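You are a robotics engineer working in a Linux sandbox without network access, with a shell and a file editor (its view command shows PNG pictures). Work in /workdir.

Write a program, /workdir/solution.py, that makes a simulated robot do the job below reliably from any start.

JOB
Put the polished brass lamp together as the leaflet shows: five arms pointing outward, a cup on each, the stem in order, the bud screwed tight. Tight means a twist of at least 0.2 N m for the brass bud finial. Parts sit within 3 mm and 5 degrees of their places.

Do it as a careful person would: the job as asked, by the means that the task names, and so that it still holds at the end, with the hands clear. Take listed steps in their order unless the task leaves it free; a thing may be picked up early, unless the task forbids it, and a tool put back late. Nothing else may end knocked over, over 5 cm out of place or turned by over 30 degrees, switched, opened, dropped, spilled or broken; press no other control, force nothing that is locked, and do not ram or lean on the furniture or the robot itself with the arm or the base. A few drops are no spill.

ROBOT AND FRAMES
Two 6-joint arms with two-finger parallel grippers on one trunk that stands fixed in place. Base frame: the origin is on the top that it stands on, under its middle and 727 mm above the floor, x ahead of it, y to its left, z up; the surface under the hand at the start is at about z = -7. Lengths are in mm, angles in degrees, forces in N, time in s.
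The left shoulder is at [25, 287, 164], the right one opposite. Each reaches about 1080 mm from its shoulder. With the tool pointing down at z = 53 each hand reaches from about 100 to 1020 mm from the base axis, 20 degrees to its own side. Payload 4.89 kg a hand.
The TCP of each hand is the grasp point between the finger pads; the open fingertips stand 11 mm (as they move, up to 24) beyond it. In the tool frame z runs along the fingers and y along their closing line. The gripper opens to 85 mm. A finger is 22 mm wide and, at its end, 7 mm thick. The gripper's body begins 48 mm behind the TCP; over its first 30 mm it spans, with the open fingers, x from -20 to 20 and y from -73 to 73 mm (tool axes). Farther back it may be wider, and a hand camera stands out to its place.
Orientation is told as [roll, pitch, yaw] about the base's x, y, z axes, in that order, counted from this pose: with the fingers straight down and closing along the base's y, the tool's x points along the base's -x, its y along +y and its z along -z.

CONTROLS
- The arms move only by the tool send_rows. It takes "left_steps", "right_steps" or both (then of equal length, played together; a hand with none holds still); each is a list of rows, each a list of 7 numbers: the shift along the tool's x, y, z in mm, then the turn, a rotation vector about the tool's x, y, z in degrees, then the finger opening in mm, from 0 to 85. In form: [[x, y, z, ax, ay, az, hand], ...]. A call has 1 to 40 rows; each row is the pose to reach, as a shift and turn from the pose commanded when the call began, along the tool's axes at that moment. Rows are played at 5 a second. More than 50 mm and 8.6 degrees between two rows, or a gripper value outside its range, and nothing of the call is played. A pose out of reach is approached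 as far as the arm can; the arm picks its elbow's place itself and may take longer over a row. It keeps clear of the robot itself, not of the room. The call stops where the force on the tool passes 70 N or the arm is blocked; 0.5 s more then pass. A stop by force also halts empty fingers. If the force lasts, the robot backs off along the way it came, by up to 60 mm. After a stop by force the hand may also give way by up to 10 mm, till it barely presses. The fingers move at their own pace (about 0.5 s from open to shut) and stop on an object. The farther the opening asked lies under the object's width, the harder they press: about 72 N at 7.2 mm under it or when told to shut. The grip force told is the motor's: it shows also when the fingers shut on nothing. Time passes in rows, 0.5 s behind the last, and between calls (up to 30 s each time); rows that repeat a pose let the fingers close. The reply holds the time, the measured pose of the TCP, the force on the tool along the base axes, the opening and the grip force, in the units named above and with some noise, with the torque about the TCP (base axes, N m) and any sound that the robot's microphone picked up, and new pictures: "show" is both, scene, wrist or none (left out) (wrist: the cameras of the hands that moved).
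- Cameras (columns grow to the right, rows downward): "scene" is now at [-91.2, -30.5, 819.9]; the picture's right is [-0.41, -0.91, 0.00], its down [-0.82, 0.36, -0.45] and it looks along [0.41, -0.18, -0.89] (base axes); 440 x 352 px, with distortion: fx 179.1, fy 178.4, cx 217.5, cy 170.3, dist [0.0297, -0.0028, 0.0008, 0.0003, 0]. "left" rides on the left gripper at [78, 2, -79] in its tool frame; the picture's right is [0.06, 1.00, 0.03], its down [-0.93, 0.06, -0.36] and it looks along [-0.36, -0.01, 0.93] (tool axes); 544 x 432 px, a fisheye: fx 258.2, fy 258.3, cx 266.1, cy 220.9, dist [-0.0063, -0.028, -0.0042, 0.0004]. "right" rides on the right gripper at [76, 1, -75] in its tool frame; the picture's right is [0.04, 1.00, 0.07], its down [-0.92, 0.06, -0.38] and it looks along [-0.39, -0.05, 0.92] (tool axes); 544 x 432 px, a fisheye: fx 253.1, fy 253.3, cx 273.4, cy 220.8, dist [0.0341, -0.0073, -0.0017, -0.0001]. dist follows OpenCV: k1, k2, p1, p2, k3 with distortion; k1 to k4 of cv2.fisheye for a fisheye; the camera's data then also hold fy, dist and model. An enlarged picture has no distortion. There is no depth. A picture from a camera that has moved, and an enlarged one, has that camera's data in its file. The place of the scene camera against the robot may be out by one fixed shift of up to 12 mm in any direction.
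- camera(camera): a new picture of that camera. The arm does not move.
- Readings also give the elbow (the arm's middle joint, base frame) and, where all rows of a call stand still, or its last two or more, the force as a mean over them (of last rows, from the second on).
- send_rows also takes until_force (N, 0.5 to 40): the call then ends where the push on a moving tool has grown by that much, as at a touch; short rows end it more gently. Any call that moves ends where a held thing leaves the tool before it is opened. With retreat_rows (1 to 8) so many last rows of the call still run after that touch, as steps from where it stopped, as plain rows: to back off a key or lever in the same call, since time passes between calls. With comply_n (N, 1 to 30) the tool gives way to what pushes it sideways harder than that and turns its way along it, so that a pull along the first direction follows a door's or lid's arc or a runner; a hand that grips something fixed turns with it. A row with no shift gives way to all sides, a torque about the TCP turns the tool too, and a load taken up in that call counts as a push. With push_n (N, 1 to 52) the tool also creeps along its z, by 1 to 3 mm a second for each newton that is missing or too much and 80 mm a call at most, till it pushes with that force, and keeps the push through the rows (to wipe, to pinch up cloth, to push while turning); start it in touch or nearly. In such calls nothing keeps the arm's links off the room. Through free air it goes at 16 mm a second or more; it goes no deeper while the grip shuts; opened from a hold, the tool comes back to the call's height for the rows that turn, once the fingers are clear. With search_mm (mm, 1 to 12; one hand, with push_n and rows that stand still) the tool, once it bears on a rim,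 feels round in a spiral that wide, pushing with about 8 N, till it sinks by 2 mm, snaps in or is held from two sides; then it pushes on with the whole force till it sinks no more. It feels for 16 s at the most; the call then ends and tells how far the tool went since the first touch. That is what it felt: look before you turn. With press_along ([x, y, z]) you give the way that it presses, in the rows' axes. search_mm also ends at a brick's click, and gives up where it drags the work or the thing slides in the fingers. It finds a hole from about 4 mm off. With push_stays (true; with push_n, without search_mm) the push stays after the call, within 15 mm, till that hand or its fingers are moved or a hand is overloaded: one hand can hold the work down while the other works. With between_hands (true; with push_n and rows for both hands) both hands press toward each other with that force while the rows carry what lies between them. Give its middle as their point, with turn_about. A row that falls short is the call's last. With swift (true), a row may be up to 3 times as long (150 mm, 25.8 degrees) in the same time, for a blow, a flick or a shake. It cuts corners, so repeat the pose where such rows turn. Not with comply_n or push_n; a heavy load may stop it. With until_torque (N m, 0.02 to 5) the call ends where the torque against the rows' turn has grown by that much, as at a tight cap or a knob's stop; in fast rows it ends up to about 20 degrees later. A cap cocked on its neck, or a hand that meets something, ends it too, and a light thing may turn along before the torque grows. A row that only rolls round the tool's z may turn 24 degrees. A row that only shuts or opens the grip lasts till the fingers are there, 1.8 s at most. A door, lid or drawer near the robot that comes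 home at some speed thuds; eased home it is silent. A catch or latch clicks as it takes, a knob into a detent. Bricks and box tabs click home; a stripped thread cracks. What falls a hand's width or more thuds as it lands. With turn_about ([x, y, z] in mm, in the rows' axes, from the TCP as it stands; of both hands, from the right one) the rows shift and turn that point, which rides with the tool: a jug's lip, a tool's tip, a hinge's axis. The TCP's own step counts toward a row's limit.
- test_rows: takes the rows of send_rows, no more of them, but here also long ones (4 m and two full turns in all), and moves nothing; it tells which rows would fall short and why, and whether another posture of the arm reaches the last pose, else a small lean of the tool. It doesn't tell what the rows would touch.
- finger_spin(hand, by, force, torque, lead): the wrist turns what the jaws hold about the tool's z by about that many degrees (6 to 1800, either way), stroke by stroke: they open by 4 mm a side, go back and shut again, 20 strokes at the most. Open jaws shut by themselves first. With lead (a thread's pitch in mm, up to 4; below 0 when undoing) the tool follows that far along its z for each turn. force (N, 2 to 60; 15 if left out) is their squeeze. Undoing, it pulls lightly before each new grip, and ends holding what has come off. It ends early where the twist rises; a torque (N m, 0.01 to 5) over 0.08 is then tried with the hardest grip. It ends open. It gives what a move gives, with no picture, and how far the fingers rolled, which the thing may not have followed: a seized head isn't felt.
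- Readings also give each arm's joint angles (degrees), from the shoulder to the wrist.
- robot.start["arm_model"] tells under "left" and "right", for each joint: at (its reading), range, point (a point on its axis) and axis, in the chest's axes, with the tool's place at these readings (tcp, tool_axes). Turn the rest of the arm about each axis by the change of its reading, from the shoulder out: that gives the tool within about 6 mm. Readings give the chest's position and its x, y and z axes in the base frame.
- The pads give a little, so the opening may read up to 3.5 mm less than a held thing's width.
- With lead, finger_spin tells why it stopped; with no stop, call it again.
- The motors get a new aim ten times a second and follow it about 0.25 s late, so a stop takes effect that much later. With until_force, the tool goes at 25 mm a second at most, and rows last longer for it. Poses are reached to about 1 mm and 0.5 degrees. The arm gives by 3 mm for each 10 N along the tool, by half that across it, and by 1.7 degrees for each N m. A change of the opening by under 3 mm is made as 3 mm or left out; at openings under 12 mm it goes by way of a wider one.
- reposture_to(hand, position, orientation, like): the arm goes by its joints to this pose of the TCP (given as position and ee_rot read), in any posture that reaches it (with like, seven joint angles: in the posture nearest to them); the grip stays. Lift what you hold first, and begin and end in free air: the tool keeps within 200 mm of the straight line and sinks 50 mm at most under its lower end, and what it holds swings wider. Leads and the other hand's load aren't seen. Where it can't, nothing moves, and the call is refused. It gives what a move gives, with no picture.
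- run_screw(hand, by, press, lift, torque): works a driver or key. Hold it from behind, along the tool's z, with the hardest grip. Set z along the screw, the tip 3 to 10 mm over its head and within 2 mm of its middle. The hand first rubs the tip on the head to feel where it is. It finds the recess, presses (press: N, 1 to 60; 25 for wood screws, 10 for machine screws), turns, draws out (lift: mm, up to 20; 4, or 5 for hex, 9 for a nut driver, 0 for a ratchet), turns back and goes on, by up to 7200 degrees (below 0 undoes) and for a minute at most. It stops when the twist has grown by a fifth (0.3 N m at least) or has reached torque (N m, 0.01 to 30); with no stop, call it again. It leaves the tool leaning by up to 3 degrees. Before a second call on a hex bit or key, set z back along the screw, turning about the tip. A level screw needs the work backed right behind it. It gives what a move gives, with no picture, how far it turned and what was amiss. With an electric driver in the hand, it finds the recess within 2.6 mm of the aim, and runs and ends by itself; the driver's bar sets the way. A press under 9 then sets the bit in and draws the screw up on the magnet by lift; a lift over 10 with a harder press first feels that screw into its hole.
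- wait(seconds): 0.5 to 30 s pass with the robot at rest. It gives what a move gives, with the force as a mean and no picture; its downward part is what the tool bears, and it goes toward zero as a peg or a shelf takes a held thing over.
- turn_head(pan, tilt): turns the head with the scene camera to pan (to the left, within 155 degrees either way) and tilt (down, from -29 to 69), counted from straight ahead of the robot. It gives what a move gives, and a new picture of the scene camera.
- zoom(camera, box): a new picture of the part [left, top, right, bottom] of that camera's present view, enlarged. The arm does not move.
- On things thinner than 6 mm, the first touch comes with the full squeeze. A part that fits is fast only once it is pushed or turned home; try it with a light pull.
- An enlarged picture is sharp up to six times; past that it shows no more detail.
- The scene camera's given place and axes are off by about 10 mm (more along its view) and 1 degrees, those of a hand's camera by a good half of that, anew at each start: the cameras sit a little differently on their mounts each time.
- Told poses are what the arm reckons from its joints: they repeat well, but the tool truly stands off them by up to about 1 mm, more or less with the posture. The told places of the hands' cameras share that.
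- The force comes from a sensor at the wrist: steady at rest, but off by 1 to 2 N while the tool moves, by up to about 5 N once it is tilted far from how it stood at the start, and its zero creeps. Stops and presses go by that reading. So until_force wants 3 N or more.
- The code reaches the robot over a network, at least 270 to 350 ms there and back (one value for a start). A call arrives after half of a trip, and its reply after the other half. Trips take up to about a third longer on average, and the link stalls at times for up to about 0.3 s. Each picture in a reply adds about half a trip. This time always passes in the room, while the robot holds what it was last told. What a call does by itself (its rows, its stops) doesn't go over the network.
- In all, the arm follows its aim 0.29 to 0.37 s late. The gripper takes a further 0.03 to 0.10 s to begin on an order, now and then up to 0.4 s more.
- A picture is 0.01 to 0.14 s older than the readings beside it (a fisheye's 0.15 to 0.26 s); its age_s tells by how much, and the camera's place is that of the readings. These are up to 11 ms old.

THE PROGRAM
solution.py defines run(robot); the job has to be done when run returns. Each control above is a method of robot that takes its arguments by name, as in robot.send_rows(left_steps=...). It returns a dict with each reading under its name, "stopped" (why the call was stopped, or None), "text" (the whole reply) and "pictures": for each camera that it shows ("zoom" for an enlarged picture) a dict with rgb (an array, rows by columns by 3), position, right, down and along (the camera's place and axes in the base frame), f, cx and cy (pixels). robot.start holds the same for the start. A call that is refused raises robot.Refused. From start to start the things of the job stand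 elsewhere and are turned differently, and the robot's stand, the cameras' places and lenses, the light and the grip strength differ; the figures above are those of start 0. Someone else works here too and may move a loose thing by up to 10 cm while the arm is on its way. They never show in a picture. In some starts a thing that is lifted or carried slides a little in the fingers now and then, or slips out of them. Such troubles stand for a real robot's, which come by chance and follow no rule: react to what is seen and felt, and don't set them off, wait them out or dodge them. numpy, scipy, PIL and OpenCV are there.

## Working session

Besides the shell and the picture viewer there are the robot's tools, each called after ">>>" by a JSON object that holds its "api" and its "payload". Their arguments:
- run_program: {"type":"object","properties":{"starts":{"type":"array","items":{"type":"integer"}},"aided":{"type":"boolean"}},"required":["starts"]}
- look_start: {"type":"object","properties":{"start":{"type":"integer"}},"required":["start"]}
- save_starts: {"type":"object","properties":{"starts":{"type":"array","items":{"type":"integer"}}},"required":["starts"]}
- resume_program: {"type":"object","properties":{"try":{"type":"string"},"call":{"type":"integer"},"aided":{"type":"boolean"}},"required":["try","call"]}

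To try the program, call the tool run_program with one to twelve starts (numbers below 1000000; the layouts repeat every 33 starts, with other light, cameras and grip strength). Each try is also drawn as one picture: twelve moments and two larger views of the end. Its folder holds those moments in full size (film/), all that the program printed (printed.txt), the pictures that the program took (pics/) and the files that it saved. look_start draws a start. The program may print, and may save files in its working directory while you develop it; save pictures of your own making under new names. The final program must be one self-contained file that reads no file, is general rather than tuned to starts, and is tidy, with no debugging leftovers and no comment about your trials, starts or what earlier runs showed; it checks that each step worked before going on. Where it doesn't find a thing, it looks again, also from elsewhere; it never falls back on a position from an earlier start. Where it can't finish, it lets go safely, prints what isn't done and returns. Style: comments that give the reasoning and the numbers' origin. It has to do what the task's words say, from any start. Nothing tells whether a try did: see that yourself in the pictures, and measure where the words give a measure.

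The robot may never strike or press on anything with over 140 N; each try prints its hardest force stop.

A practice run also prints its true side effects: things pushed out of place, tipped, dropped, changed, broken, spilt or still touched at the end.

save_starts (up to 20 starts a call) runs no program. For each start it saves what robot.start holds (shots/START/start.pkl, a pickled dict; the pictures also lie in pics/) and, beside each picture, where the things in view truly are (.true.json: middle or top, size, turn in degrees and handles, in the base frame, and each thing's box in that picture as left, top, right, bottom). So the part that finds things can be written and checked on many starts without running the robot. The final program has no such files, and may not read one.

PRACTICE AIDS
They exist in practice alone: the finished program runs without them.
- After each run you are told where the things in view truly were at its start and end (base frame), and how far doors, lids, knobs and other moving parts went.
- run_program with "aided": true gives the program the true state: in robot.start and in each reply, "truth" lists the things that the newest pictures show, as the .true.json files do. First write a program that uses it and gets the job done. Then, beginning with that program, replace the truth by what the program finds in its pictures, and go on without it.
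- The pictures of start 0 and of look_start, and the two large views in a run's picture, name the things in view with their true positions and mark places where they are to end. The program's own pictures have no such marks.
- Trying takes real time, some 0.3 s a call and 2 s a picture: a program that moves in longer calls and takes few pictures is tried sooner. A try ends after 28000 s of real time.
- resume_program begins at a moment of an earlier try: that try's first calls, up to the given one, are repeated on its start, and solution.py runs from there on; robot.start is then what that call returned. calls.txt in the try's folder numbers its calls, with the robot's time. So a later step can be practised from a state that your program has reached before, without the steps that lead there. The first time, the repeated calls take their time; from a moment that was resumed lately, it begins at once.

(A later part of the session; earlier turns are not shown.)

```bash
cd /workdir && wc -l src/*.py dev/*.py && cat build.sh && cat src/00_head.py src/10_shapes.py
```

```text
    90 src/00_head.py
   229 src/10_shapes.py
   204 src/20_vision.py
   101 src/30_body.py
   439 src/40_rig.py
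   300 src/50_find.py
   375 src/60_work.py
   280 src/70_lamp.py
    49 dev/aid.py
    58 dev/base0.py
    37 dev/e1.py
    30 dev/e10.py
    49 dev/e2.py
    14 dev/e3.py
    57 dev/e4.py
    29 dev/e5.py
   108 dev/e6.py
     8 dev/e7.py
    19 dev/e8.py
     7 dev/e9.py
     7 dev/ed.py
  2018 dev/lamp.py
    21 dev/logs.py
    15 dev/m1.py
     6 dev/m2.py
    41 dev/m3.py
    29 dev/mock.py
    39 dev/ortho.py
    53 dev/replay.py
    18 dev/side.py
    20 dev/side2.py
    12 dev/stats.py
    19 dev/t1.py
     8 dev/t10.py
    10 dev/t11.py
    16 dev/t12.py
    16 dev/t13.py
     9 dev/t14.py
     6 dev/t15.py
    16 dev/t16.py
    12 dev/t17.py
    17 dev/t18.py
    11 dev/t19.py
    30 dev/t2.py
     6 dev/t20.py
    17 dev/t21.py
     6 dev/t22.py
    17 dev/t23.py
    23 dev/t24.py
    18 dev/t25.py
    16 dev/t26.py
    13 dev/t3.py
    24 dev/t4.py
    18 dev/t5.py
    28 dev/t6.py
    11 dev/t7.py
    15 dev/t8.py
    44 dev/t9.py
    14 dev/util.py
    19 dev/wire.py
  5221 total
cd /workdir; cat src/*.py > dev/lamp.py; cat dev/lamp.py $@ > solution.py
"""Puts the brass branch lamp together as its leaflet shows."""
import collections
import contextlib
import itertools
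from functools import cached_property, lru_cache, partial

import cv2
import numpy as np
from scipy import ndimage
from scipy.spatial.distance import cdist
from scipy.spatial.transform import Rotation

# ----------------------------------------------------------------------------
# Geometry. Poses are 4 x 4 matrices in the base frame; mm and degrees.
# ----------------------------------------------------------------------------

EX, EY, UP = np.eye(3)
HANDS = ("left", "right")
DOWN = np.diag([-1.0, 1.0, -1.0])  # the tool's axes at roll = pitch = yaw = 0


def norm(v):
    return np.sqrt(np.einsum("...i,...i", v, v))


def unit(v):
    v = np.asarray(v, float)
    return v / np.maximum(norm(v), 1e-9)[..., None]


def rot(vector):
    return Rotation.from_rotvec(np.array(vector, float), degrees=True).as_matrix()


def rotvec(matrix):
    return Rotation.from_matrix(matrix).as_rotvec(degrees=True)


def pose(position=(0, 0, 0), axes=np.eye(3)):
    """One pose, or a stack of them if either argument is a stack."""
    position = np.asarray(position, float)
    T = np.zeros(np.broadcast_shapes(position.shape[:-1], axes.shape[:-2]) + (4, 4))
    T[..., :3, :3], T[..., :3, 3], T[..., 3, 3] = axes, position, 1
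    return T


def apply(T, points):
    return np.asarray(points, float) @ T[:3, :3].T + T[:3, 3]


def into(T, points):
    """The points as seen from the frame T."""
    return (np.asarray(points, float) - T[:3, 3]) @ T[:3, :3]


def axes_along(z, x=None):
    """Axes with the given z, and with x as near to the given one as can be."""
    z = unit(z)
    if x is None:
        x = EX if abs(z[0]) < 0.9 else EY
    y = unit(np.cross(z, x))
    return np.stack([np.cross(y, z), y, z], -1)


def angle(a, b):
    return np.degrees(np.arccos(np.clip(np.sum(unit(a) * unit(b), -1), -1, 1)))


def heading(v):
    return np.degrees(np.arctan2(v[..., 1], v[..., 0]))


def grid(xs, ys, z=0.0):
    x, y = np.meshgrid(xs, ys, indexing="ij")
    return np.stack([x, y, np.full(x.shape, float(z))], -1)


def box_distance(points, low, high):
    """Signed distance from an axis-aligned box."""
    d = np.maximum(np.asarray(low) - points, points - np.asarray(high))
    return norm(np.maximum(d, 0)) + np.minimum(d.max(-1), 0)


def segment_distance(points, a, b):
    a, b = np.asarray(a, float), np.asarray(b, float)
    t = np.clip((points - a) @ (b - a) / ((b - a) @ (b - a)), 0, 1)
    return norm(points - a - t[..., None] * (b - a))


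inv = np.linalg.inv

# ----------------------------------------------------------------------------
# The lamp's parts. Each shape tells its signed distance (for clearance and for
# what hides what) and the edges that a camera at `eye` would see of it.
# ----------------------------------------------------------------------------


def along_line(a, b, spacing):
    """Evenly spaced edge samples from a to b, as rows of point and tangent."""
    n = max(1, round(norm(b - a) / spacing))
    t = (np.arange(n)[:, None] + 0.5) / n
    return np.hstack([a + t * (b - a), np.tile(unit(b - a), (n, 1))])


class Turned:
    """A solid of revolution about z, from its section as (radius, height)."""

    CELL = 0.2     # mm; resolution of the distance table
    CREASE = 42    # polished brass shows no line where the section bends less

    def __init__(self, section, spacing=2.0, at=(0, 0, 0)):
        self.section, self.spacing, self.at = np.array(section, float), spacing, np.array(at, float)
        step = unit(np.roll(self.section, -1, 0) - self.section)
        self.normals = np.c_[step[:, 1], -step[:, 0]]
        self.sharp = angle(step, np.roll(step, 1, 0)) > self.CREASE
        counts = [max(16, round(2 * np.pi * r / spacing)) if r else 0 for r, _ in self.section]
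        self.corner = np.repeat(np.arange(len(counts)), counts)
        turn = np.concatenate([np.linspace(0, 2 * np.pi, n, endpoint=False) for n in counts])
        (r, z), c, s = self.section[self.corner].T, np.cos(turn), np.sin(turn)
        self.outward = np.c_[c, s]
        self.rings = np.c_[r * c, r * s, z, -s, c, 0 * z]
        self.low = np.array([0, self.section[:, 1].min() - 20])
        self.high = self.section.max(0) + 20
        lines = np.vstack([along_line(*np.insert(pair, 1, 0, 1), 8)[:, :3] for pair in zip(self.section, self.section[1:])])
        self.skin = np.vstack([self.rings[::4, :3], lines]) + self.at

    @cached_property
    def table(self):
        solid = np.zeros(np.ceil((self.high - self.low) / self.CELL).astype(int)[::-1] + 1, np.uint8)
        cv2.fillPoly(solid, [np.round((self.section - self.low) / self.CELL).astype(np.int32)], 1)
        depth = np.maximum(ndimage.distance_transform_edt(solid) - 1, 0)
        return (ndimage.distance_transform_edt(1 - solid) - depth) * self.CELL

    def distance(self, points):
        p = points - self.at
        r, z = np.hypot(p[..., 0], p[..., 1]), p[..., 2]
        rc, zc = np.minimum(r, self.high[0]), np.clip(z, self.low[1], self.high[1])
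        near = self.table[((zc - self.low[1]) / self.CELL + 0.5).astype(int), (rc / self.CELL + 0.5).astype(int)]
        # Beyond the table, which ends 20 mm from the solid, this is a close lower bound.
        beyond = np.hypot(r - rc, z - zc)
        return np.where(beyond > 0, np.sqrt(near ** 2 + beyond * (beyond + 40)), near)

    def edges(self, eye):
        eye = eye - self.at
        (r, z), (nr, nz) = self.section.T, self.normals.T
        offset = nz * (eye[2] - z) - nr * r   # a face is seen where offset + nr * reach > 0
        reach = self.outward @ eye[:2]
        after, before = (offset[i] + nr[i] * reach > 0 for i in (self.corner, self.corner - 1))
        rows = [self.rings[(after != before) | (after & self.sharp[self.corner])]]
        rho = np.hypot(eye[0], eye[1])
        for i in np.flatnonzero(np.abs(offset[:-1]) < np.abs(nr[:-1]) * rho):
            for side in (1, -1):   # the two lines where a cone turns away from the eye
                turn = np.arctan2(eye[1], eye[0]) + side * np.arccos(-offset[i] / (nr[i] * rho))
                ends = [np.array([r[k] * np.cos(turn), r[k] * np.sin(turn), z[k]]) for k in (i, i + 1)]
                rows.append(along_line(*ends, self.spacing))
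        return np.vstack(rows) + np.r_[self.at, 0, 0, 0]


class Block:
    def __init__(self, low, high):
        self.low, self.high = np.array(low, float), np.array(high, float)
        self.skin = np.array(list(itertools.product(*zip(self.low, self.high))))

    @cached_property
    def lines(self):
        return np.vstack([along_line(a, b, 2.0) for a, b in itertools.combinations(self.skin, 2)
                          if np.count_nonzero(a - b) == 1])

    def distance(self, points):
        return box_distance(points, self.low, self.high)

    def edges(self, eye):
        return self.lines


class Tube:
    def __init__(self, a, b, radius):
        self.a, self.b, self.radius = np.array(a, float), np.array(b, float), radius
        self.line = along_line(self.a, self.b, 2.5)
        self.skin = np.vstack([end + radius * side * np.eye(3) for end in (self.a, self.b) for side in (1, -1)])

    def distance(self, points):
        return segment_distance(points, self.a, self.b) - self.radius

    def edges(self, eye):
        side = np.r_[self.radius * unit(np.cross(self.b - self.a, eye - self.a)), 0, 0, 0]
        return np.vstack([self.line + side, self.line - side])


class Outline:
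    """A closed line on a face, such as the mouth of a socket."""

    def __init__(self, corners, spacing):
        self.lines = np.vstack([along_line(a, b, spacing) for a, b in zip(corners, np.roll(corners, -1, 0))])

    def edges(self, eye):
        return self.lines


class Shape:
    """A part: its solids, the lines on them, and a ball (centre, radius) round it."""

    def __init__(self, name, solids, outlines=()):
        self.name, self.solids, self.outlines = name, solids, list(outlines)
        self.skin = np.vstack([s.skin for s in solids])
        self.centre = (self.skin.min(0) + self.skin.max(0)) / 2
        if len(solids) == 1 and isinstance(solids[0], Turned):
            self.centre[:2] = 0
        self.height, self.radius = self.skin[:, 2].max(), norm(self.skin - self.centre).max()
        self.march = 0.7 + min(1.8 * self.radius, 110) * np.linspace(0, 1, 32) ** 1.7

    def distance(self, points):
        return np.min([s.distance(points) for s in self.solids], 0)

    @lru_cache(256)
    def edges(self, eye):
        """Points and tangents of the edges that the part itself doesn't hide."""
        eye = np.array(eye)
        rows = np.vstack([s.edges(eye) for s in self.solids + self.outlines])
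        rays = rows[:, None, :3] + self.march[:, None] * unit(eye - rows[:, :3])[:, None]
        rows = rows[self.distance(rays).min(1) > -0.3]
        # Rings seen edge on fall on one line, which must count only once.
        seen_at = unit(rows[:, :3] - eye) * norm(self.centre - eye)
        rows = rows[np.sort(np.unique((seen_at / 1.3).round(), axis=0, return_index=True)[1])]
        return rows[:, :3], rows[:, 3:]


def turned_part(name, section):
    return Shape(name, [Turned(section)])


# Sections measured on enlarged side views. Each part's origin is the middle of
# the face that it stands on in the finished lamp.
BORE = 4.6
BELL = turned_part("bell", [(BORE, 0), (20, 0), (20, 9), (15.5, 13), (10.8, 22.5), (13, 26), (BORE, 26)])
BALL = turned_part("ball", [(BORE, 0), (11, 0), (16, 4), (19, 10), (19, 18), (16, 24), (11, 28), (BORE, 28)])
COLUMN = turned_part("column", [(BORE, 0), (15, 0), (15, 8), (10, 11), (10, 22), (13, 26), (10, 30), (10, 41),
                                (15, 44), (15, 52), (BORE, 52)])
BOWL = turned_part("bowl", [(BORE, 0), (17, 0), (17, 3), (32, 6.3), (44, 16), (47, 18), (44, 18), (32, 9),
                            (11, 5.5), (10, 8), (10, 34), (BORE, 34)])
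COLLAR = turned_part("collar", [(BORE, 0), (11, 0), (16, 3), (16, 13), (11, 16), (BORE, 16)])
BUD = turned_part("bud", [(0, 16), (4.2, 16), (4.2, 0), (14, 0), (14, 12.3), (7.8, 16), (8.2, 20.5), (14, 28),
                          (15, 35), (11.3, 45), (5.5, 55.5), (0, 64.3)])
CUP = turned_part("cup", [(0, 10), (4, 10), (4, 0), (10.8, 0), (10.5, 3), (7.6, 5), (7.6, 10), (16.5, 13),
                          (19.4, 16), (20, 26), (18, 26), (16, 18), (0, 18)])

# The foot: a hub with five square sockets, and the rod with its threaded tip.
HUB_TOP, ROD_TOP, SOCKET_RING, SOCKET = 98.0, 266.6, 30.0, 8.5
MOUTHS = [Outline(apply(pose(axes=rot(72 * k * UP)) @ pose((SOCKET_RING, 0, HUB_TOP)),
                        SOCKET / 2 * np.array([(1, 1, 0), (-1, 1, 0), (-1, -1, 0), (1, -1, 0)])), 1.5)
          for k in range(5)]
FOOT = Shape("foot", [Turned(
    [(0, 0), (68, 0), (68, 5.8), (60, 9), (58, 14), (44, 20), (30, 30), (18, 42), (15, 52), (21, 58), (15, 66),
     (22, 76), (43, 76), (43, HUB_TOP), (3.9, HUB_TOP), (3.9, ROD_TOP - 0.9), (3, ROD_TOP), (0, ROD_TOP)], 3.0)], MOUTHS)
PLAIN_FOOT = Shape("foot", FOOT.solids)
SOCKETS = Shape("sockets", [Tube(HUB_TOP * UP, ROD_TOP * UP, 3.9)], MOUTHS)   # all that shows how the foot is turned

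# One of the lamp's five arms, called a branch here to tell it from the robot's:
# a square peg under a block, a bent tube, and a plate with a pin for the cup.
# Its origin is the root of the peg, and x points outward.
PEG, PIN, PIN_LENGTH = 17.0, np.array([74.4, 0, 19.6]), 8.9
BENDS = [(12.7, 0, 11.4), (24.1, 0, 8.4), (34.5, 0, -6.7), (48.2, 0, -14.5), (63.7, 0, -10.8), (74.4, 0, 2.3),
         (74.4, 0, 15.6)]
BRANCH = Shape("arm", [
    Block((-4, -4, -PEG), (4, 4, 0)), Block((-4.5, -5.5, 0), (12.9, 5.5, 20.7)),
    Turned([(0, -4.2), (8, -4.2), (8.55, -3.95), (8.8, -3.4), (8.8, -0.8), (8.55, -0.25), (8, 0), (4.2, 0),
            (3.6, 0.25), (3.4, 0.8), (3.4, 7.2), (2.2, PIN_LENGTH), (0, PIN_LENGTH)], 1.5, PIN),
    *(Tube(a, b, 3.85) for a, b in zip(BENDS, BENDS[1:]))])


class Balls:
    """A solid made of balls, given as rows of centre and radius."""

    def __init__(self, rows):
        self.rows = rows
        self.skin = np.vstack([rows[:, :3] + rows[:, 3:], rows[:, :3] - rows[:, 3:]])

    def distance(self, points):
        gaps = cdist(points.reshape(-1, 3), self.rows[:, :3]) - self.rows[:, 3]
        return gaps.min(1).reshape(points.shape[:-1])


class Thing:
    """A shape at a pose. `margin` is how far out that pose may be; `grip` tells how it is held, if it is."""

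    def __init__(self, shape, T=np.eye(4), margin=0.0, grip=None):
        self.shape, self.T, self.margin, self.grip = shape, T, margin, grip

    @property
    def centre(self):
        return apply(self.T, self.shape.centre)

    @property
    def axis(self):
        return self.T[:3, 2]

    @property
    def pegged(self):
        """Whether it is a branch that stands in a hole."""
        return self.shape is BRANCH and angle(self.axis, UP) < 15

    def distance(self, points):
        return self.shape.distance(into(self.T, points)) - self.margin

    def hides(self, eye, points):
        """Which of the points it keeps from the eye: each ray walks on by its distance from it."""
        ray, length = unit(points - eye), norm(points - eye)
        middle = ray @ (self.centre - eye)
        half = np.sqrt(np.maximum((self.shape.radius + self.margin) ** 2 - norm(self.centre - eye) ** 2
                                  + middle ** 2, 0))
        gone, end = np.maximum(middle - half, 0), np.minimum(middle + half, length - 1.5)
        hidden, walking = np.zeros(len(points), bool), np.flatnonzero(gone < end)
        for _ in range(24):
            if len(walking):
                free = self.distance(eye + gone[walking, None] * ray[walking])
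                hidden[walking] = free < 0.1
                gone[walking] += np.maximum(free, 1)
                walking = walking[~hidden[walking] & (gone[walking] < end[walking])]
        return hidden
```

```bash
cd /workdir && cat src/20_vision.py
```

```text
# ----------------------------------------------------------------------------
# Seeing. Polished brass mirrors the mat and the room, so its colour says
# little; parts are known by their edges, and placed by fitting their shapes.
# ----------------------------------------------------------------------------


def sample(image, uv):
    """Bilinear look-up of an image at an (n, m, 2) array of pixels."""
    return cv2.remap(image, uv.astype(np.float32), None, cv2.INTER_LINEAR)


class View:
    """A picture with its camera. `mount` corrects the camera's told place."""

    BINS = 12   # edge directions that the coarse search tells apart

    def __init__(self, picture, mount=np.eye(4), blockers=()):
        self.picture, self.rgb = picture, picture["rgb"]
        self.told = pose(picture["position"], axes_along(picture["along"], picture["right"]))
        self.T = self.told @ mount
        self.size = np.array(self.rgb.shape[1::-1])
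        self.focal = np.array([picture["f"], picture.get("fy", picture["f"])])
        self.middle = np.array([picture["cx"], picture["cy"]])
        self.blockers = list(blockers)   # the things that may stand before what is looked for

    @property
    def eye(self):
        return self.T[:3, 3]

    def pixels(self, p):
        """Pixels of points in the camera's own frame, after OpenCV's lens models."""
        model = self.picture.get("model")
        if model == "fisheye":
            r = np.hypot(p[..., 0], p[..., 1]) + 1e-9
            t = np.arctan2(r, p[..., 2])
            bent = t * np.polyval([*self.picture["dist"][::-1], 1], t * t)
            xy = p[..., :2] * np.where(t < 1.0, bent / r, 99)[..., None]   # black beyond 1 rad
        else:
            xy = p[..., :2] / np.maximum(p[..., 2:], 1e-3)
            if model:
                k1, k2 = self.picture["dist"][:2]   # the other terms are under a pixel
                r2 = np.minimum(np.sum(xy * xy, -1, keepdims=True), 4)
                xy = xy * (1 + k1 * r2 + k2 * r2 * r2)
        return xy * self.focal + self.middle

    def project(self, points):
        return self.pixels(into(self.T, points))

    def within(self, uv, border=3):
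        return np.all((uv > border) & (uv < self.size - 1 - border), -1)

    def sees(self, points, border=3):
        seen = self.within(self.project(points), border)
        for thing in self.blockers:
            seen[seen] = ~thing.hides(self.eye, points[seen])
        return seen

    def scale(self, point):
        """Pixels to the millimetre at a point."""
        p = into(self.T, point)
        return self.focal[0] / max(norm(p) if self.picture.get("model") == "fisheye" else p[2], 1)

    @cached_property
    def channels(self):
        """Log brightness and two log colour ratios: a shadow changes only the first."""
        r, g, b = np.log(cv2.GaussianBlur(self.rgb.astype(np.float32), (0, 0), 0.8) + 16).transpose(2, 0, 1)
        return np.dstack([(r + g + b) / 3, 1.5 * (r - g), 1.5 * (g - b)])

    @cached_property
    def slopes(self):
        """The channels' slopes along columns and rows."""
        return [cv2.Sobel(self.channels, cv2.CV_32F, *d, scale=1 / 8) for d in ((1, 0), (0, 1))]

    @cached_property
    def gradient(self):
        """The slopes in units of the picture's grain."""
        gx, gy = self.slopes
        grain = max(np.median(np.sqrt((gx * gx + gy * gy).sum(-1))[::4, ::4]), 0.003)
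        return gx / grain, gy / grain

    def shrunk(self, point, scale):
        """This view with no more than so many pixels to the millimetre at a point."""
        size = np.round(self.size * min(scale / self.scale(point), 1)).astype(int)
        (f, fy), (cx, cy) = self.focal * size / self.size, (self.middle + 0.5) * size / self.size - 0.5
        rgb = cv2.resize(self.rgb, tuple(size), interpolation=cv2.INTER_AREA)
        return View({**self.picture, "rgb": rgb, "f": f, "fy": fy, "cx": cx, "cy": cy}, inv(self.told) @ self.T)

    @cached_property
    def evidence(self):
        """For each direction of the normal, a map of how near (within 3 pixels) a clear edge runs."""
        gx, gy = self.slopes
        xx, xy, yy = (gx * gx).sum(-1), (gx * gy).sum(-1), (gy * gy).sum(-1)
        turn, strength = 0.5 * np.arctan2(2 * xy, xx - yy), np.sqrt(np.hypot(2 * xy, xx - yy))
        here, across = np.dstack(np.meshgrid(*map(np.arange, self.size))), np.dstack([np.cos(turn), np.sin(turn)])
        crest = strength >= np.maximum(sample(strength, here + across), sample(strength, here - across))
        clear = crest * strength ** 2 / (strength ** 2 + 0.025 ** 2)   # wood grain stays under 0.01 a pixel
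        maps = []
        for k in range(self.BINS):
            edge = clear * (np.cos(2 * (turn - np.pi * k / self.BINS)) > 0.8)
            spread = [share * cv2.dilate(edge, cv2.getStructuringElement(cv2.MORPH_ELLIPSE, (size, size)))
                      for size, share in ((1, 1), (3, 0.9), (5, 0.55), (7, 0.2))]
            maps.append(np.max(spread, 0))
        return np.array(maps)

    def edges_of(self, shape, T):
        """The shape's edge points in view (in its own frame), their pixels and image normals."""
        local, tangents = shape.edges(tuple(into(T, self.eye).round()))
        points = apply(T, local)
        uv = self.project(points)
        seen = self.sees(points)
        d = self.project(points + 0.1 * tangents @ T[:3, :3].T) - uv
        seen &= norm(d) > 0.02 * self.scale(T[:3, 3])   # not seen end on
        d = unit(d[seen])
        return local[seen], uv[seen], np.c_[d[:, 1], -d[:, 0]]

    def part_in_view(self, shape, T):
        """How much of the shape's outline is neither hidden nor outside the picture."""
        return self.sees(apply(T, shape.edges(tuple(into(T, self.eye).round()))[0])).mean()

    def nearest_edges(self, uv, normals, reach, length):
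        """For each pixel the offset along its normal to a like-directed edge, and its clarity (0 to 1)."""
        steps = np.arange(-int(reach) - 2, int(reach) + 3)
        at = uv[:, None] + steps[:, None] * normals[:, None]
        side = length / 4 * np.c_[normals[:, 1], -normals[:, 0]][:, None]
        gx, gy = (sum(sample(g, at + k * side) for k in range(-2, 3)) / 5 for g in self.gradient)
        nx, ny = normals.T[:, :, None, None]
        strength = np.maximum(norm(gx * nx + gy * ny) - 1.5 * norm(gx * ny - gy * nx), 0)
        a, b, c = strength[:, :-2], strength[:, 1:-1], strength[:, 2:]
        clarity = b * b / (b * b + 2.5) * ((b >= a) & (b > c))
        best = np.argmax(clarity * b ** 0.3 * np.exp(-(steps[1:-1] / reach) ** 2), 1)
        a, b, c, clarity = (x[np.arange(len(uv)), best] for x in (a, b, c, clarity))
        return steps[best + 1] + np.clip(0.5 * (c - a) / np.maximum(2 * b - a - c, 1e-6), -1, 1), clarity


def nudge(T, step, centre=np.zeros(3)):
    """T shifted by step[:3] and turned by step[3:] about `centre`, all in its own axes."""
    return T @ pose(centre + step[:3], rot(step[3:])) @ pose(-centre)


def edge_equations(view, shape, T, reach):
    """Linear equations that pull a shape's edges onto the picture's, looking `reach` mm either way.

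    Gives the slopes for a nudge of the part and for one of the camera, the offsets
    (all in mm at the part), and each edge point's support between 0 and 1.
    """
    local, uv, normals = view.edges_of(shape, T)
    if not len(uv):
        return np.zeros((0, 6)), np.zeros((0, 6)), np.zeros(0), np.zeros(0)
    seen_from = inv(view.T) @ T
    p = apply(seen_from, local)
    slope = np.stack([np.sum((view.pixels(p + 0.01 * e) - uv) * normals, -1) for e in np.eye(3)], -1) / 0.01
    scale = np.median(norm(slope))
    reach = max(reach * scale, 1.5)
    offset, clarity = view.nearest_edges(uv, normals, reach, np.clip(2 * scale, 4, 10))
    support = clarity * np.maximum(1 - (offset / (1.2 * reach)) ** 2, 0) ** 2
    slope /= scale
    own = slope @ seen_from[:3, :3]
    return (np.c_[own, np.radians(np.cross(local - shape.centre, own))],
            -np.c_[slope, np.radians(np.cross(p, slope))], offset / scale, support)


def solve(slopes, offsets, weights, stiffness, slack=0):
    """Weighted least squares, with springs that hold each unknown to `slack`."""
    return np.linalg.solve(slopes.T @ (slopes * weights[:, None]) + np.diag(stiffness),
                           slopes.T @ (offsets * weights) + stiffness * slack)


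def fit(shape, T, views, reaches, doubt, axes=np.eye(3)):
    """Refines a pose. `doubt` is how far it may be out: mm along, degrees about the given axes.

    Gives the pose and the support of each edge point.
    """
    stiffness, gone = 1 / np.maximum(doubt, 1e-4) ** 2, np.zeros(6)
    for reach in reaches:
        slopes, _, offsets, support = map(np.concatenate, zip(*(edge_equations(v, shape, T, reach) for v in views)))
        to_own = np.kron(np.eye(2), T[:3, :3].T @ axes)
        # Neighbouring edge points err together, so each counts as good to `reach` only.
        step = solve(slopes @ to_own, offsets, support / reach ** 2, stiffness, -gone)
        T, gone = nudge(T, to_own @ step, shape.centre), gone + step
    return T, support


def sweep(view, shape, poses, shifts):
    """Slides a shape's edges over a coarse view. Gives each pose's best (score, shifted pose), the best first."""
    results = []
    for T in poses:
        local, uv, normals = (x[::1 + len(x) // 140] for x in view.edges_of(shape, T))
        if len(uv) < 15:
            continue
        bins = np.round(np.arctan2(normals[:, 1], normals[:, 0]) / np.pi * view.BINS).astype(int) % view.BINS
        rates = view.project(apply(T, local)[:, None] + np.eye(3)) - uv[:, None]   # pixels to the millimetre
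        u, v = (np.clip(uv[:, k, None] + 0.5 + rates[..., k] @ shifts.T, 0, view.size[k] - 1).astype(int)
                for k in (0, 1))
        scores = view.evidence[bins[:, None], v, u].sum(0) / (len(uv) + 10)   # few points prove little
        results.append((scores.max(), pose(shifts[scores.argmax()]) @ T))
    return sorted(results, key=lambda result: -result[0])


def disc(radius, step):
    """Level shifts up to a radius."""
    along = np.arange(-(radius // step), radius // step + 1) * step
    shifts = grid(along, along).reshape(-1, 3)
    return shifts[norm(shifts) <= radius]
```

```bash
cd /workdir && cat src/30_body.py src/40_rig.py | cut -c1-220 | head -300
```

```text
# ----------------------------------------------------------------------------
# The robot's body. Lengths are those of robot.start["arm_model"] for the right
# arm; the left one is its mirror image. Girths are taken from pictures.
# ----------------------------------------------------------------------------

SHOULDER = np.array([60.0, -420.0, 164.1])
UPPER_ARM, FOREARM, SIDE_STEP, WRIST, TOOL_LENGTH = 425.0, 392.0, 134.0, 100.0, 242.0
MIRROR = {"right": np.eye(4), "left": np.diag([1.0, -1, 1, 1])}
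# The joints' ranges, less a reserve, and short of the stretched elbow and the aligned wrist.
JOINT_LOW, JOINT_HIGH = np.array([[-165, -90, 14, -61, 16, -170], [165, 107, 156, 268, 164, 170]], float)


def balls(a, b, radius):
    """A row of overlapping balls from a to b."""
    count = int(np.ceil(norm(np.subtract(b, a)) / (0.9 * radius))) + 1
    return np.c_[np.linspace(a, b, count), np.full(count, float(radius))]


def both_sides(rows):
    return np.vstack([rows, rows * (1, -1, 1, 1)])


# Balls round each link in its own frame, with 10 mm to spare on the arm and 2 mm on the hand.
# The forearm touches things 60 mm from its axis, well outside its tube; the upper arm is taken alike.
LINKS = [np.vstack([balls((0, 0, -20), (0, 0, 0), 70), balls((0, 50, 0), (0, 158, 0), 72)]),
         np.vstack([balls((0, 138, 70), (0, 138, 370), 62), balls((0, 27, 425), (0, 147, 425), 70),
                    balls((0, 101, 120), (0, 27, 360), 70)]),
         np.vstack([balls((0, 7, 0), (0, 7, 392), 72), balls((0, 60, 392), (0, 100, 392), 52)]),
         balls((-20, 0, 0), (60, 0, 0), 52),
         np.vstack([balls((0, 0, -262), (0, 0, -160), 50), balls((0, 0, -135), (0, 0, -115), 43),
                    balls((0, -20, -86), (0, 20, -86), 26),                                     # palm
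                    *(balls((x, -18, -58), (x, 18, -58), 11) for x in (-11, 0, 11)),
                    balls((48, 0, -112), (60, 0, -106), 17), balls((72, 0, -97), (88, 0, -95), 23),   # camera
                    both_sides(balls((-41, 8, -93), (-41, 8, -108), 17))])]                     # cable box


def fingertip(opening):
    """How far the fingertips stand beyond the TCP: they swing on links 57 mm long."""
    return np.sqrt(57.0 ** 2 - (opening / 2 - 5) ** 2) - 32.5


def finger_balls(opening):
    y, z = opening / 2, fingertip(opening)
    across = [(11, y + dy, z, 0) for dy in (0, 7.5)]                                 # the tip's corners
    across += [(7.5, y + 3.8, z - dz, 3.8) for dz in np.linspace(3.8, 34, 6)]        # pad
    across += [(3, y + 9.5, z - 11, 5.5), (3, y + 11, z - 21, 6.5), (5, y + 14, z - 33, 8),   # its back
               (6, y + 22, z - 49, 11), (13, y + 7.5, z - 45, 7.5)]                  # knuckles
    across += [(12, y + 7.5 + t * (5.7 - y), z - 45 - t * (z + 32.5), 9) for t in (0.25, 0.5, 0.75)]
    across += [(4, y + 25 + t * (35 - y), z - 51 - t * (z + 29), 13) for t in (0.33, 0.67, 1)]
    return both_sides(np.array([(x, y, z, r) for half, y, z, r in across
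                                for x in np.linspace(-half, half, 2 if half < 7 else 3)]))


def link_frames(side, q):
    """The frames of the five LINKS for joint angles q (..., 6); the last is the tool's."""
    def turn(axis, by, at=(0, 0, 0)):
        return pose(at, rot(np.multiply.outer(by.ravel(), axis)).reshape(by.shape + (3, 3)))

    q = np.moveaxis(q, -1, 0)
    frames = [turn(UP, q[0], SHOULDER)]
    for joint in (turn(EY, q[1]), turn(EY, q[2], UPPER_ARM * UP), turn(EY, -q[3], (0, SIDE_STEP, FOREARM)),
                  turn(EX, 90 - q[4], WRIST * EX) @ pose(axes=DOWN) @ turn(UP, q[5], TOOL_LENGTH * UP)):
        frames.append(frames[-1] @ joint)
    frames = [MIRROR[side] @ frame for frame in frames]
    return frames[:-1] + [frames[-1] @ MIRROR[side]]


def joints_for(side, T):
    """Joint angles for tool poses, with the elbow up as at the start; NaN where out of reach."""
    T = MIRROR[side] @ T @ MIRROR[side]
    along = T[..., :3, 2]
    wrist = T[..., :3, 3] - TOOL_LENGTH * along - SHOULDER
    ahead = np.sqrt(np.maximum(wrist[..., 0] ** 2 + wrist[..., 1] ** 2 - SIDE_STEP ** 2, 0))
    pan = np.arctan2(wrist[..., 1], wrist[..., 0]) - np.arctan2(SIDE_STEP, ahead)
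    forward = np.stack([np.cos(pan), np.sin(pan), 0 * pan], -1)
    sideways = np.einsum("...i,...ij", np.cross(UP, forward), T[..., :3, :3])   # in the tool's axes
    pitch = np.arctan2(-np.sum(along * forward, -1), -along[..., 2])
    x, z = ahead - WRIST * np.cos(pitch), wrist[..., 2] + WRIST * np.sin(pitch)
    elbow = np.arccos(np.clip((x * x + z * z - UPPER_ARM ** 2 - FOREARM ** 2) / (2 * UPPER_ARM * FOREARM), -1, 1))
    lift = np.arctan2(x, z) - np.arctan2(FOREARM * np.sin(elbow), UPPER_ARM + FOREARM * np.cos(elbow))
    q = np.degrees(np.stack([(pan + np.pi) % (2 * np.pi) - np.pi, lift, elbow, lift + elbow - pitch,
                             np.arccos(np.clip(sideways[..., 2], -1, 1)),
                             np.arctan2(sideways[..., 0], sideways[..., 1])], -1))
    # With the wrist nearly over the shoulder, the first joint would whip round.
    reached = np.all((q >= JOINT_LOW) & (q <= JOINT_HIGH), -1) & (ahead > 60)
    return np.where(reached[..., None], q, np.nan)


def carried(frames, rows):
    """Balls that ride on a frame, or on each of a stack of frames."""
    centres = rows[:, :3] @ np.swapaxes(frames[..., :3, :3], -1, -2) + frames[..., None, :3, 3]
    return np.concatenate([centres, np.broadcast_to(rows[:, 3:], centres.shape[:-1] + (1,))], -1)


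# What stands fixed in the base frame: the arms' pedestals and the scene camera's mast.
TRUNK = Thing(Shape("trunk", [Tube((0, 0, 0), (0, 0, 45), 50), Block((-115, -35, 70), (78, 35, 110)),
                              Tube((0, 0, 100), (-105, 0, 550), 28), Tube((-105, 0, 550), (-160, 0, 800), 36),
                              Tube((-170, 0, 840), (-110, 0, 830), 85)]), margin=4)
PEDESTAL = Shape("pedestal", [Turned([(0, -15), (78, -15), (78, 25), (64, 40), (64, 150), (0, 150)], 8)])
PEDESTALS = {side: Thing(PEDESTAL, pose(apply(MIRROR[side], SHOULDER * (1, 1, 0))), 3) for side in HANDS}

# ----------------------------------------------------------------------------
# The workplace, and moving in it. The robot keeps clear only of itself, so
# every way is checked here against the furniture and all that has been seen.
# ----------------------------------------------------------------------------

# The furniture is told in the bench frame, which is found from the mat: its origin lies
# in the mat's top, x runs across the mat to the back wall. Measured on rectified pictures.
MAT = Block((-150, -640, -9), (150, 180, 0))
TABLE = Block((-400, -1400, -80), (400, 545, -9))
RACK = Block((-135, -53, 0), (135, -27, 35))


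def furniture(bench):
    def slope(name, foot, lean, low, high, margin):
        return Thing(Shape(name, [Block(low, high)]), bench @ pose(foot, rot(lean * EY)), margin)

    walls = [Block((400, -2000, -800), (900, 1000, 2000)), Block((-1200, -2000, -800), (-750, 1000, 2000)),
             Block((-1200, 545, -800), (900, 1000, 2000)), Block((-1200, -2000, -800), (900, -1400, 2000)),
             Block((100, -2000, 755), (400, 1000, 2000)),          # shelf
             Block((-300, -1190, -9), (-80, -860, 35))]            # a crumpled shirt
    return [Thing(Shape("table", [TABLE, MAT]), bench), Thing(Shape("rack", [RACK]), bench),
            slope("leaflet", (175, 0, -9), 19.4, (0, -100, 0), (200, 325, 320), 10),
            Thing(Shape("walls", walls), bench, 20),
            slope("brackets", (400, 0, 590), -56.6, (0, -1400, 0), (200, 545, 300), 5)]


HEADROOM = 66    # mm over the mat: ways between places pass above any loose part, seen or not
BERTH = 12       # mm kept from everything on those ways
LEVERS = np.array([10, 10, 10, 6, 5, 2.5])   # mm that the hand moves for a degree of each joint, about
ROW_SHIFT, ROW_TURN = 46, 8                  # just under what one row may move
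GIVE = 0.3                                   # mm that the arm yields to a newton along the tool


def strain(q):
    """A cost for joint angles within 30 degrees of their limits."""
    return 3 * np.maximum(30 - np.minimum(q - JOINT_LOW, JOINT_HIGH - q), 0).sum(-1)


def around(point, distances, elevations, headings=range(0, 360, 30)):
    """Places to look at a point from."""
    return np.array([point + d * rot(h * UP) @ rot(-e * EY) @ EX
                     for d in distances for e in elevations for h in headings])


# A straight way between a tool pose T and free air: `out` is the shift, q the joint angles along it.
Way = collections.namedtuple("Way", "cost T out q load opening")


class Trouble(Exception):
    """A step did not work out."""


class NoWay(Trouble):
    """An arm cannot get there."""


class Rig:
    """The robot with what it knows of its surroundings."""

    def __init__(self, robot):
        self.robot, self.reading = robot, robot.start
        self.bench, self.room, self.things, self.holes = np.eye(4), [], [], []   # `holes` are the rack's
        self.headroom = ROD_TOP + 10   # until it is known where the rod stands
        self.hands = [Hand(self, side) for side in HANDS]
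        self.hands[0].other, self.hands[1].other = self.hands[::-1]
        self.workers = list(self.hands)   # a hand whose camera cannot be calibrated only makes room
        self.random, self.whim = np.random.default_rng(0), 0   # `whim` shuffles the costs, to try a step another way
        self.lost_at = None               # where a part went missing

    def call(self, control, **arguments):
        try:
            reply = getattr(self.robot, control)(**arguments)
        except self.robot.Refused as refusal:
            raise Trouble(f"{control} was refused: {refusal}") from None
        if "left_position" in reply:
            self.reading = reply
        return reply

    def set_bench(self, bench, doubt=0):
        self.bench, self.room = bench, furniture(bench)
        for thing in self.room[1:]:
            thing.margin += doubt

    def lose(self, part):
        self.things.remove(part)
        self.lost_at = part.centre

    def whims(self, count):
        return self.random.uniform(0, self.whim, count)

    @contextlib.contextmanager
    def without(self, part, but_with=()):
        """For planning ahead, to when a part has been picked up or others have been put on."""
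        things, self.things = self.things, [t for t in self.things if t is not part] + list(but_with)
        try:
            yield
        finally:
            self.things = things

    def face(self, point, eyes, costs=0, but=(), hands=None, beside=False):
        """Brings the camera that gets there best to one of the eyes. Gives its hand, or None.

        The other arm makes room, unless the camera is to stand `beside` it.
        """
        options = [(*hand.vantage(point, eyes, costs, but, beside), hand) for hand in hands or self.workers]
        for _, q, hand in sorted(options, key=lambda option: option[0]):
            with contextlib.suppress(NoWay):
                if q is not None:
                    if beside:
                        hand.travel(q)
                    else:
                        hand.go([q])
                    return hand
        return None

    def zoom(self, camera, whole, point, radius):
        """An enlarged picture of a ball round a point. `whole` is the camera's present view."""
        middle = whole.project(point)
        half = max(radius * whole.scale(point), whole.size[0] / 12)   # no more detail past six times
        low, high = np.clip([middle - half, middle + half], 0, whole.size).round().astype(int)
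        if np.any(high - low < half / 2):
            raise Trouble("the place is out of the camera's view")
        return self.call("zoom", camera=camera, box=[*map(int, low), *map(int, high)])["pictures"]["zoom"]


class Hand:
    def __init__(self, rig, side):
        self.rig, self.side, self.other = rig, side, None
        self.aim, self.opening = self.T, 85.0   # as last commanded
        self.held = None                        # a Thing in the tool's frame
        self.way_out = None                     # while the tool is down among things: the pose that it came from
        self.lens = rig.reading["pictures"][side]
        self.camera, self.mount = inv(self.T) @ View(self.lens).told, np.eye(4)
        self.shoulder = Thing(Shape("shoulder", [Tube((0, 0, 0), (0, 0, 200), 90)]), pose(apply(MIRROR[side], SHOULDER)))

    def read(self, name):
        return np.array(self.rig.reading[f"{self.side}_{name}"], float)

    @property
    def T(self):
        return pose(self.read("position"),
                    Rotation.from_euler("xyz", self.read("ee_rot"), degrees=True).as_matrix() @ DOWN)

    @property
    def q(self):
        return np.delete(self.read("joint angles"), 2)   # the third reading is no real joint

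    # --- Clearance

    def links(self, q, opening, load):
        """The balls round each link for joint angles. The last link has the fingers, and any balls in `load`."""
        tool = np.vstack([LINKS[-1], finger_balls(opening), *load])
        return [carried(f, rows) for f, rows in zip(link_frames(self.side, q), LINKS[:-1] + [tool])]

    def body(self, q=None, count=len(LINKS)):
        """So many links of this arm as an obstacle, as it stands or at all the given joint angles."""
        load = [np.r_[self.held.centre, self.held.shape.radius]] if self.held else []
        links = self.links(self.q if q is None else q, self.opening, load)[:count]
        return Thing(Shape("robot arm", [Balls(np.concatenate(links, -2).reshape(-1, 4))]), margin=8)

    def obstacles(self, *but):
        return [t for t in self.rig.room + self.rig.things if t not in but] + [TRUNK, PEDESTALS[self.other.side]]

    def clearance(self, q, obstacles, opening, held=None):
        """For each row of joint angles: the least gap to the obstacles and to the arm itself
        (gaps over 60 mm count as 60), and the height of the lowest point over the mat."""
        if held:
            opening = max(opening, held.grip.width)
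        links = self.links(q, opening, [np.pad(apply(held.T, held.shape.skin), ((0, 0), (0, 1)))] if held else [])
        body, outer = np.concatenate(links, 1), np.concatenate(links[2:], 1)
        least = np.full(len(q), 60.0)
        for thing, rows in [(t, body) for t in obstacles] + [(PEDESTALS[self.side], outer)]:
            near = norm(rows[..., :3] - thing.centre) - rows[..., 3] < thing.shape.radius + thing.margin + 60
            if near.any():
                gaps = np.full(near.shape, 60.0)
                gaps[near] = thing.distance(rows[near][:, :3]) - rows[near][:, 3]
                least = np.minimum(least, gaps.min(1))
        for i, (inner, hand) in enumerate(zip(np.concatenate(links[:3], 1), links[-1][:, 4:])):
            # The hand's place against its own arm is well known, so a gap there counts threefold.
            least[i] = min(least[i], 3 * (cdist(inner[:, :3], hand[:, :3]) - inner[:, 3:] - hand[:, 3]).min())
        return least, (outer[..., 2] - outer[..., 3]).min(1) - self.rig.bench[2, 3]

    def leeway(self, q, obstacles, opening, held=None):
        """Clearance for ways between places, which also keep the headroom."""
        least, lowest = self.clearance(q, obstacles, opening, held)
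        return np.minimum(least, lowest - self.rig.headroom)

    def is_posture(self, q):
        """For each row of joint angles: whether it is how the arm would reach that tool pose."""
        return norm(joints_for(self.side, link_frames(self.side, q)[-1]) - q) < 1

    def can_swing(self, q):
        """For each row of joint angles: whether the shoulder, which stands far out, can turn that far."""
        pans = np.arange(JOINT_LOW[0], JOINT_HIGH[0], 3)
        rows = self.links(np.outer(pans, np.eye(6)[0]), 85, [])[0]
        gaps = np.min([(t.distance(rows[..., :3]) - rows[..., 3]).min(1) for t in self.obstacles()], 0)
        barred = pans[gaps < min(BERTH, np.interp(self.q[0], pans, gaps) - 3)]
        return ~np.any((q[:, :1] - barred) * (self.q[0] - barred) < 0, 1)
```

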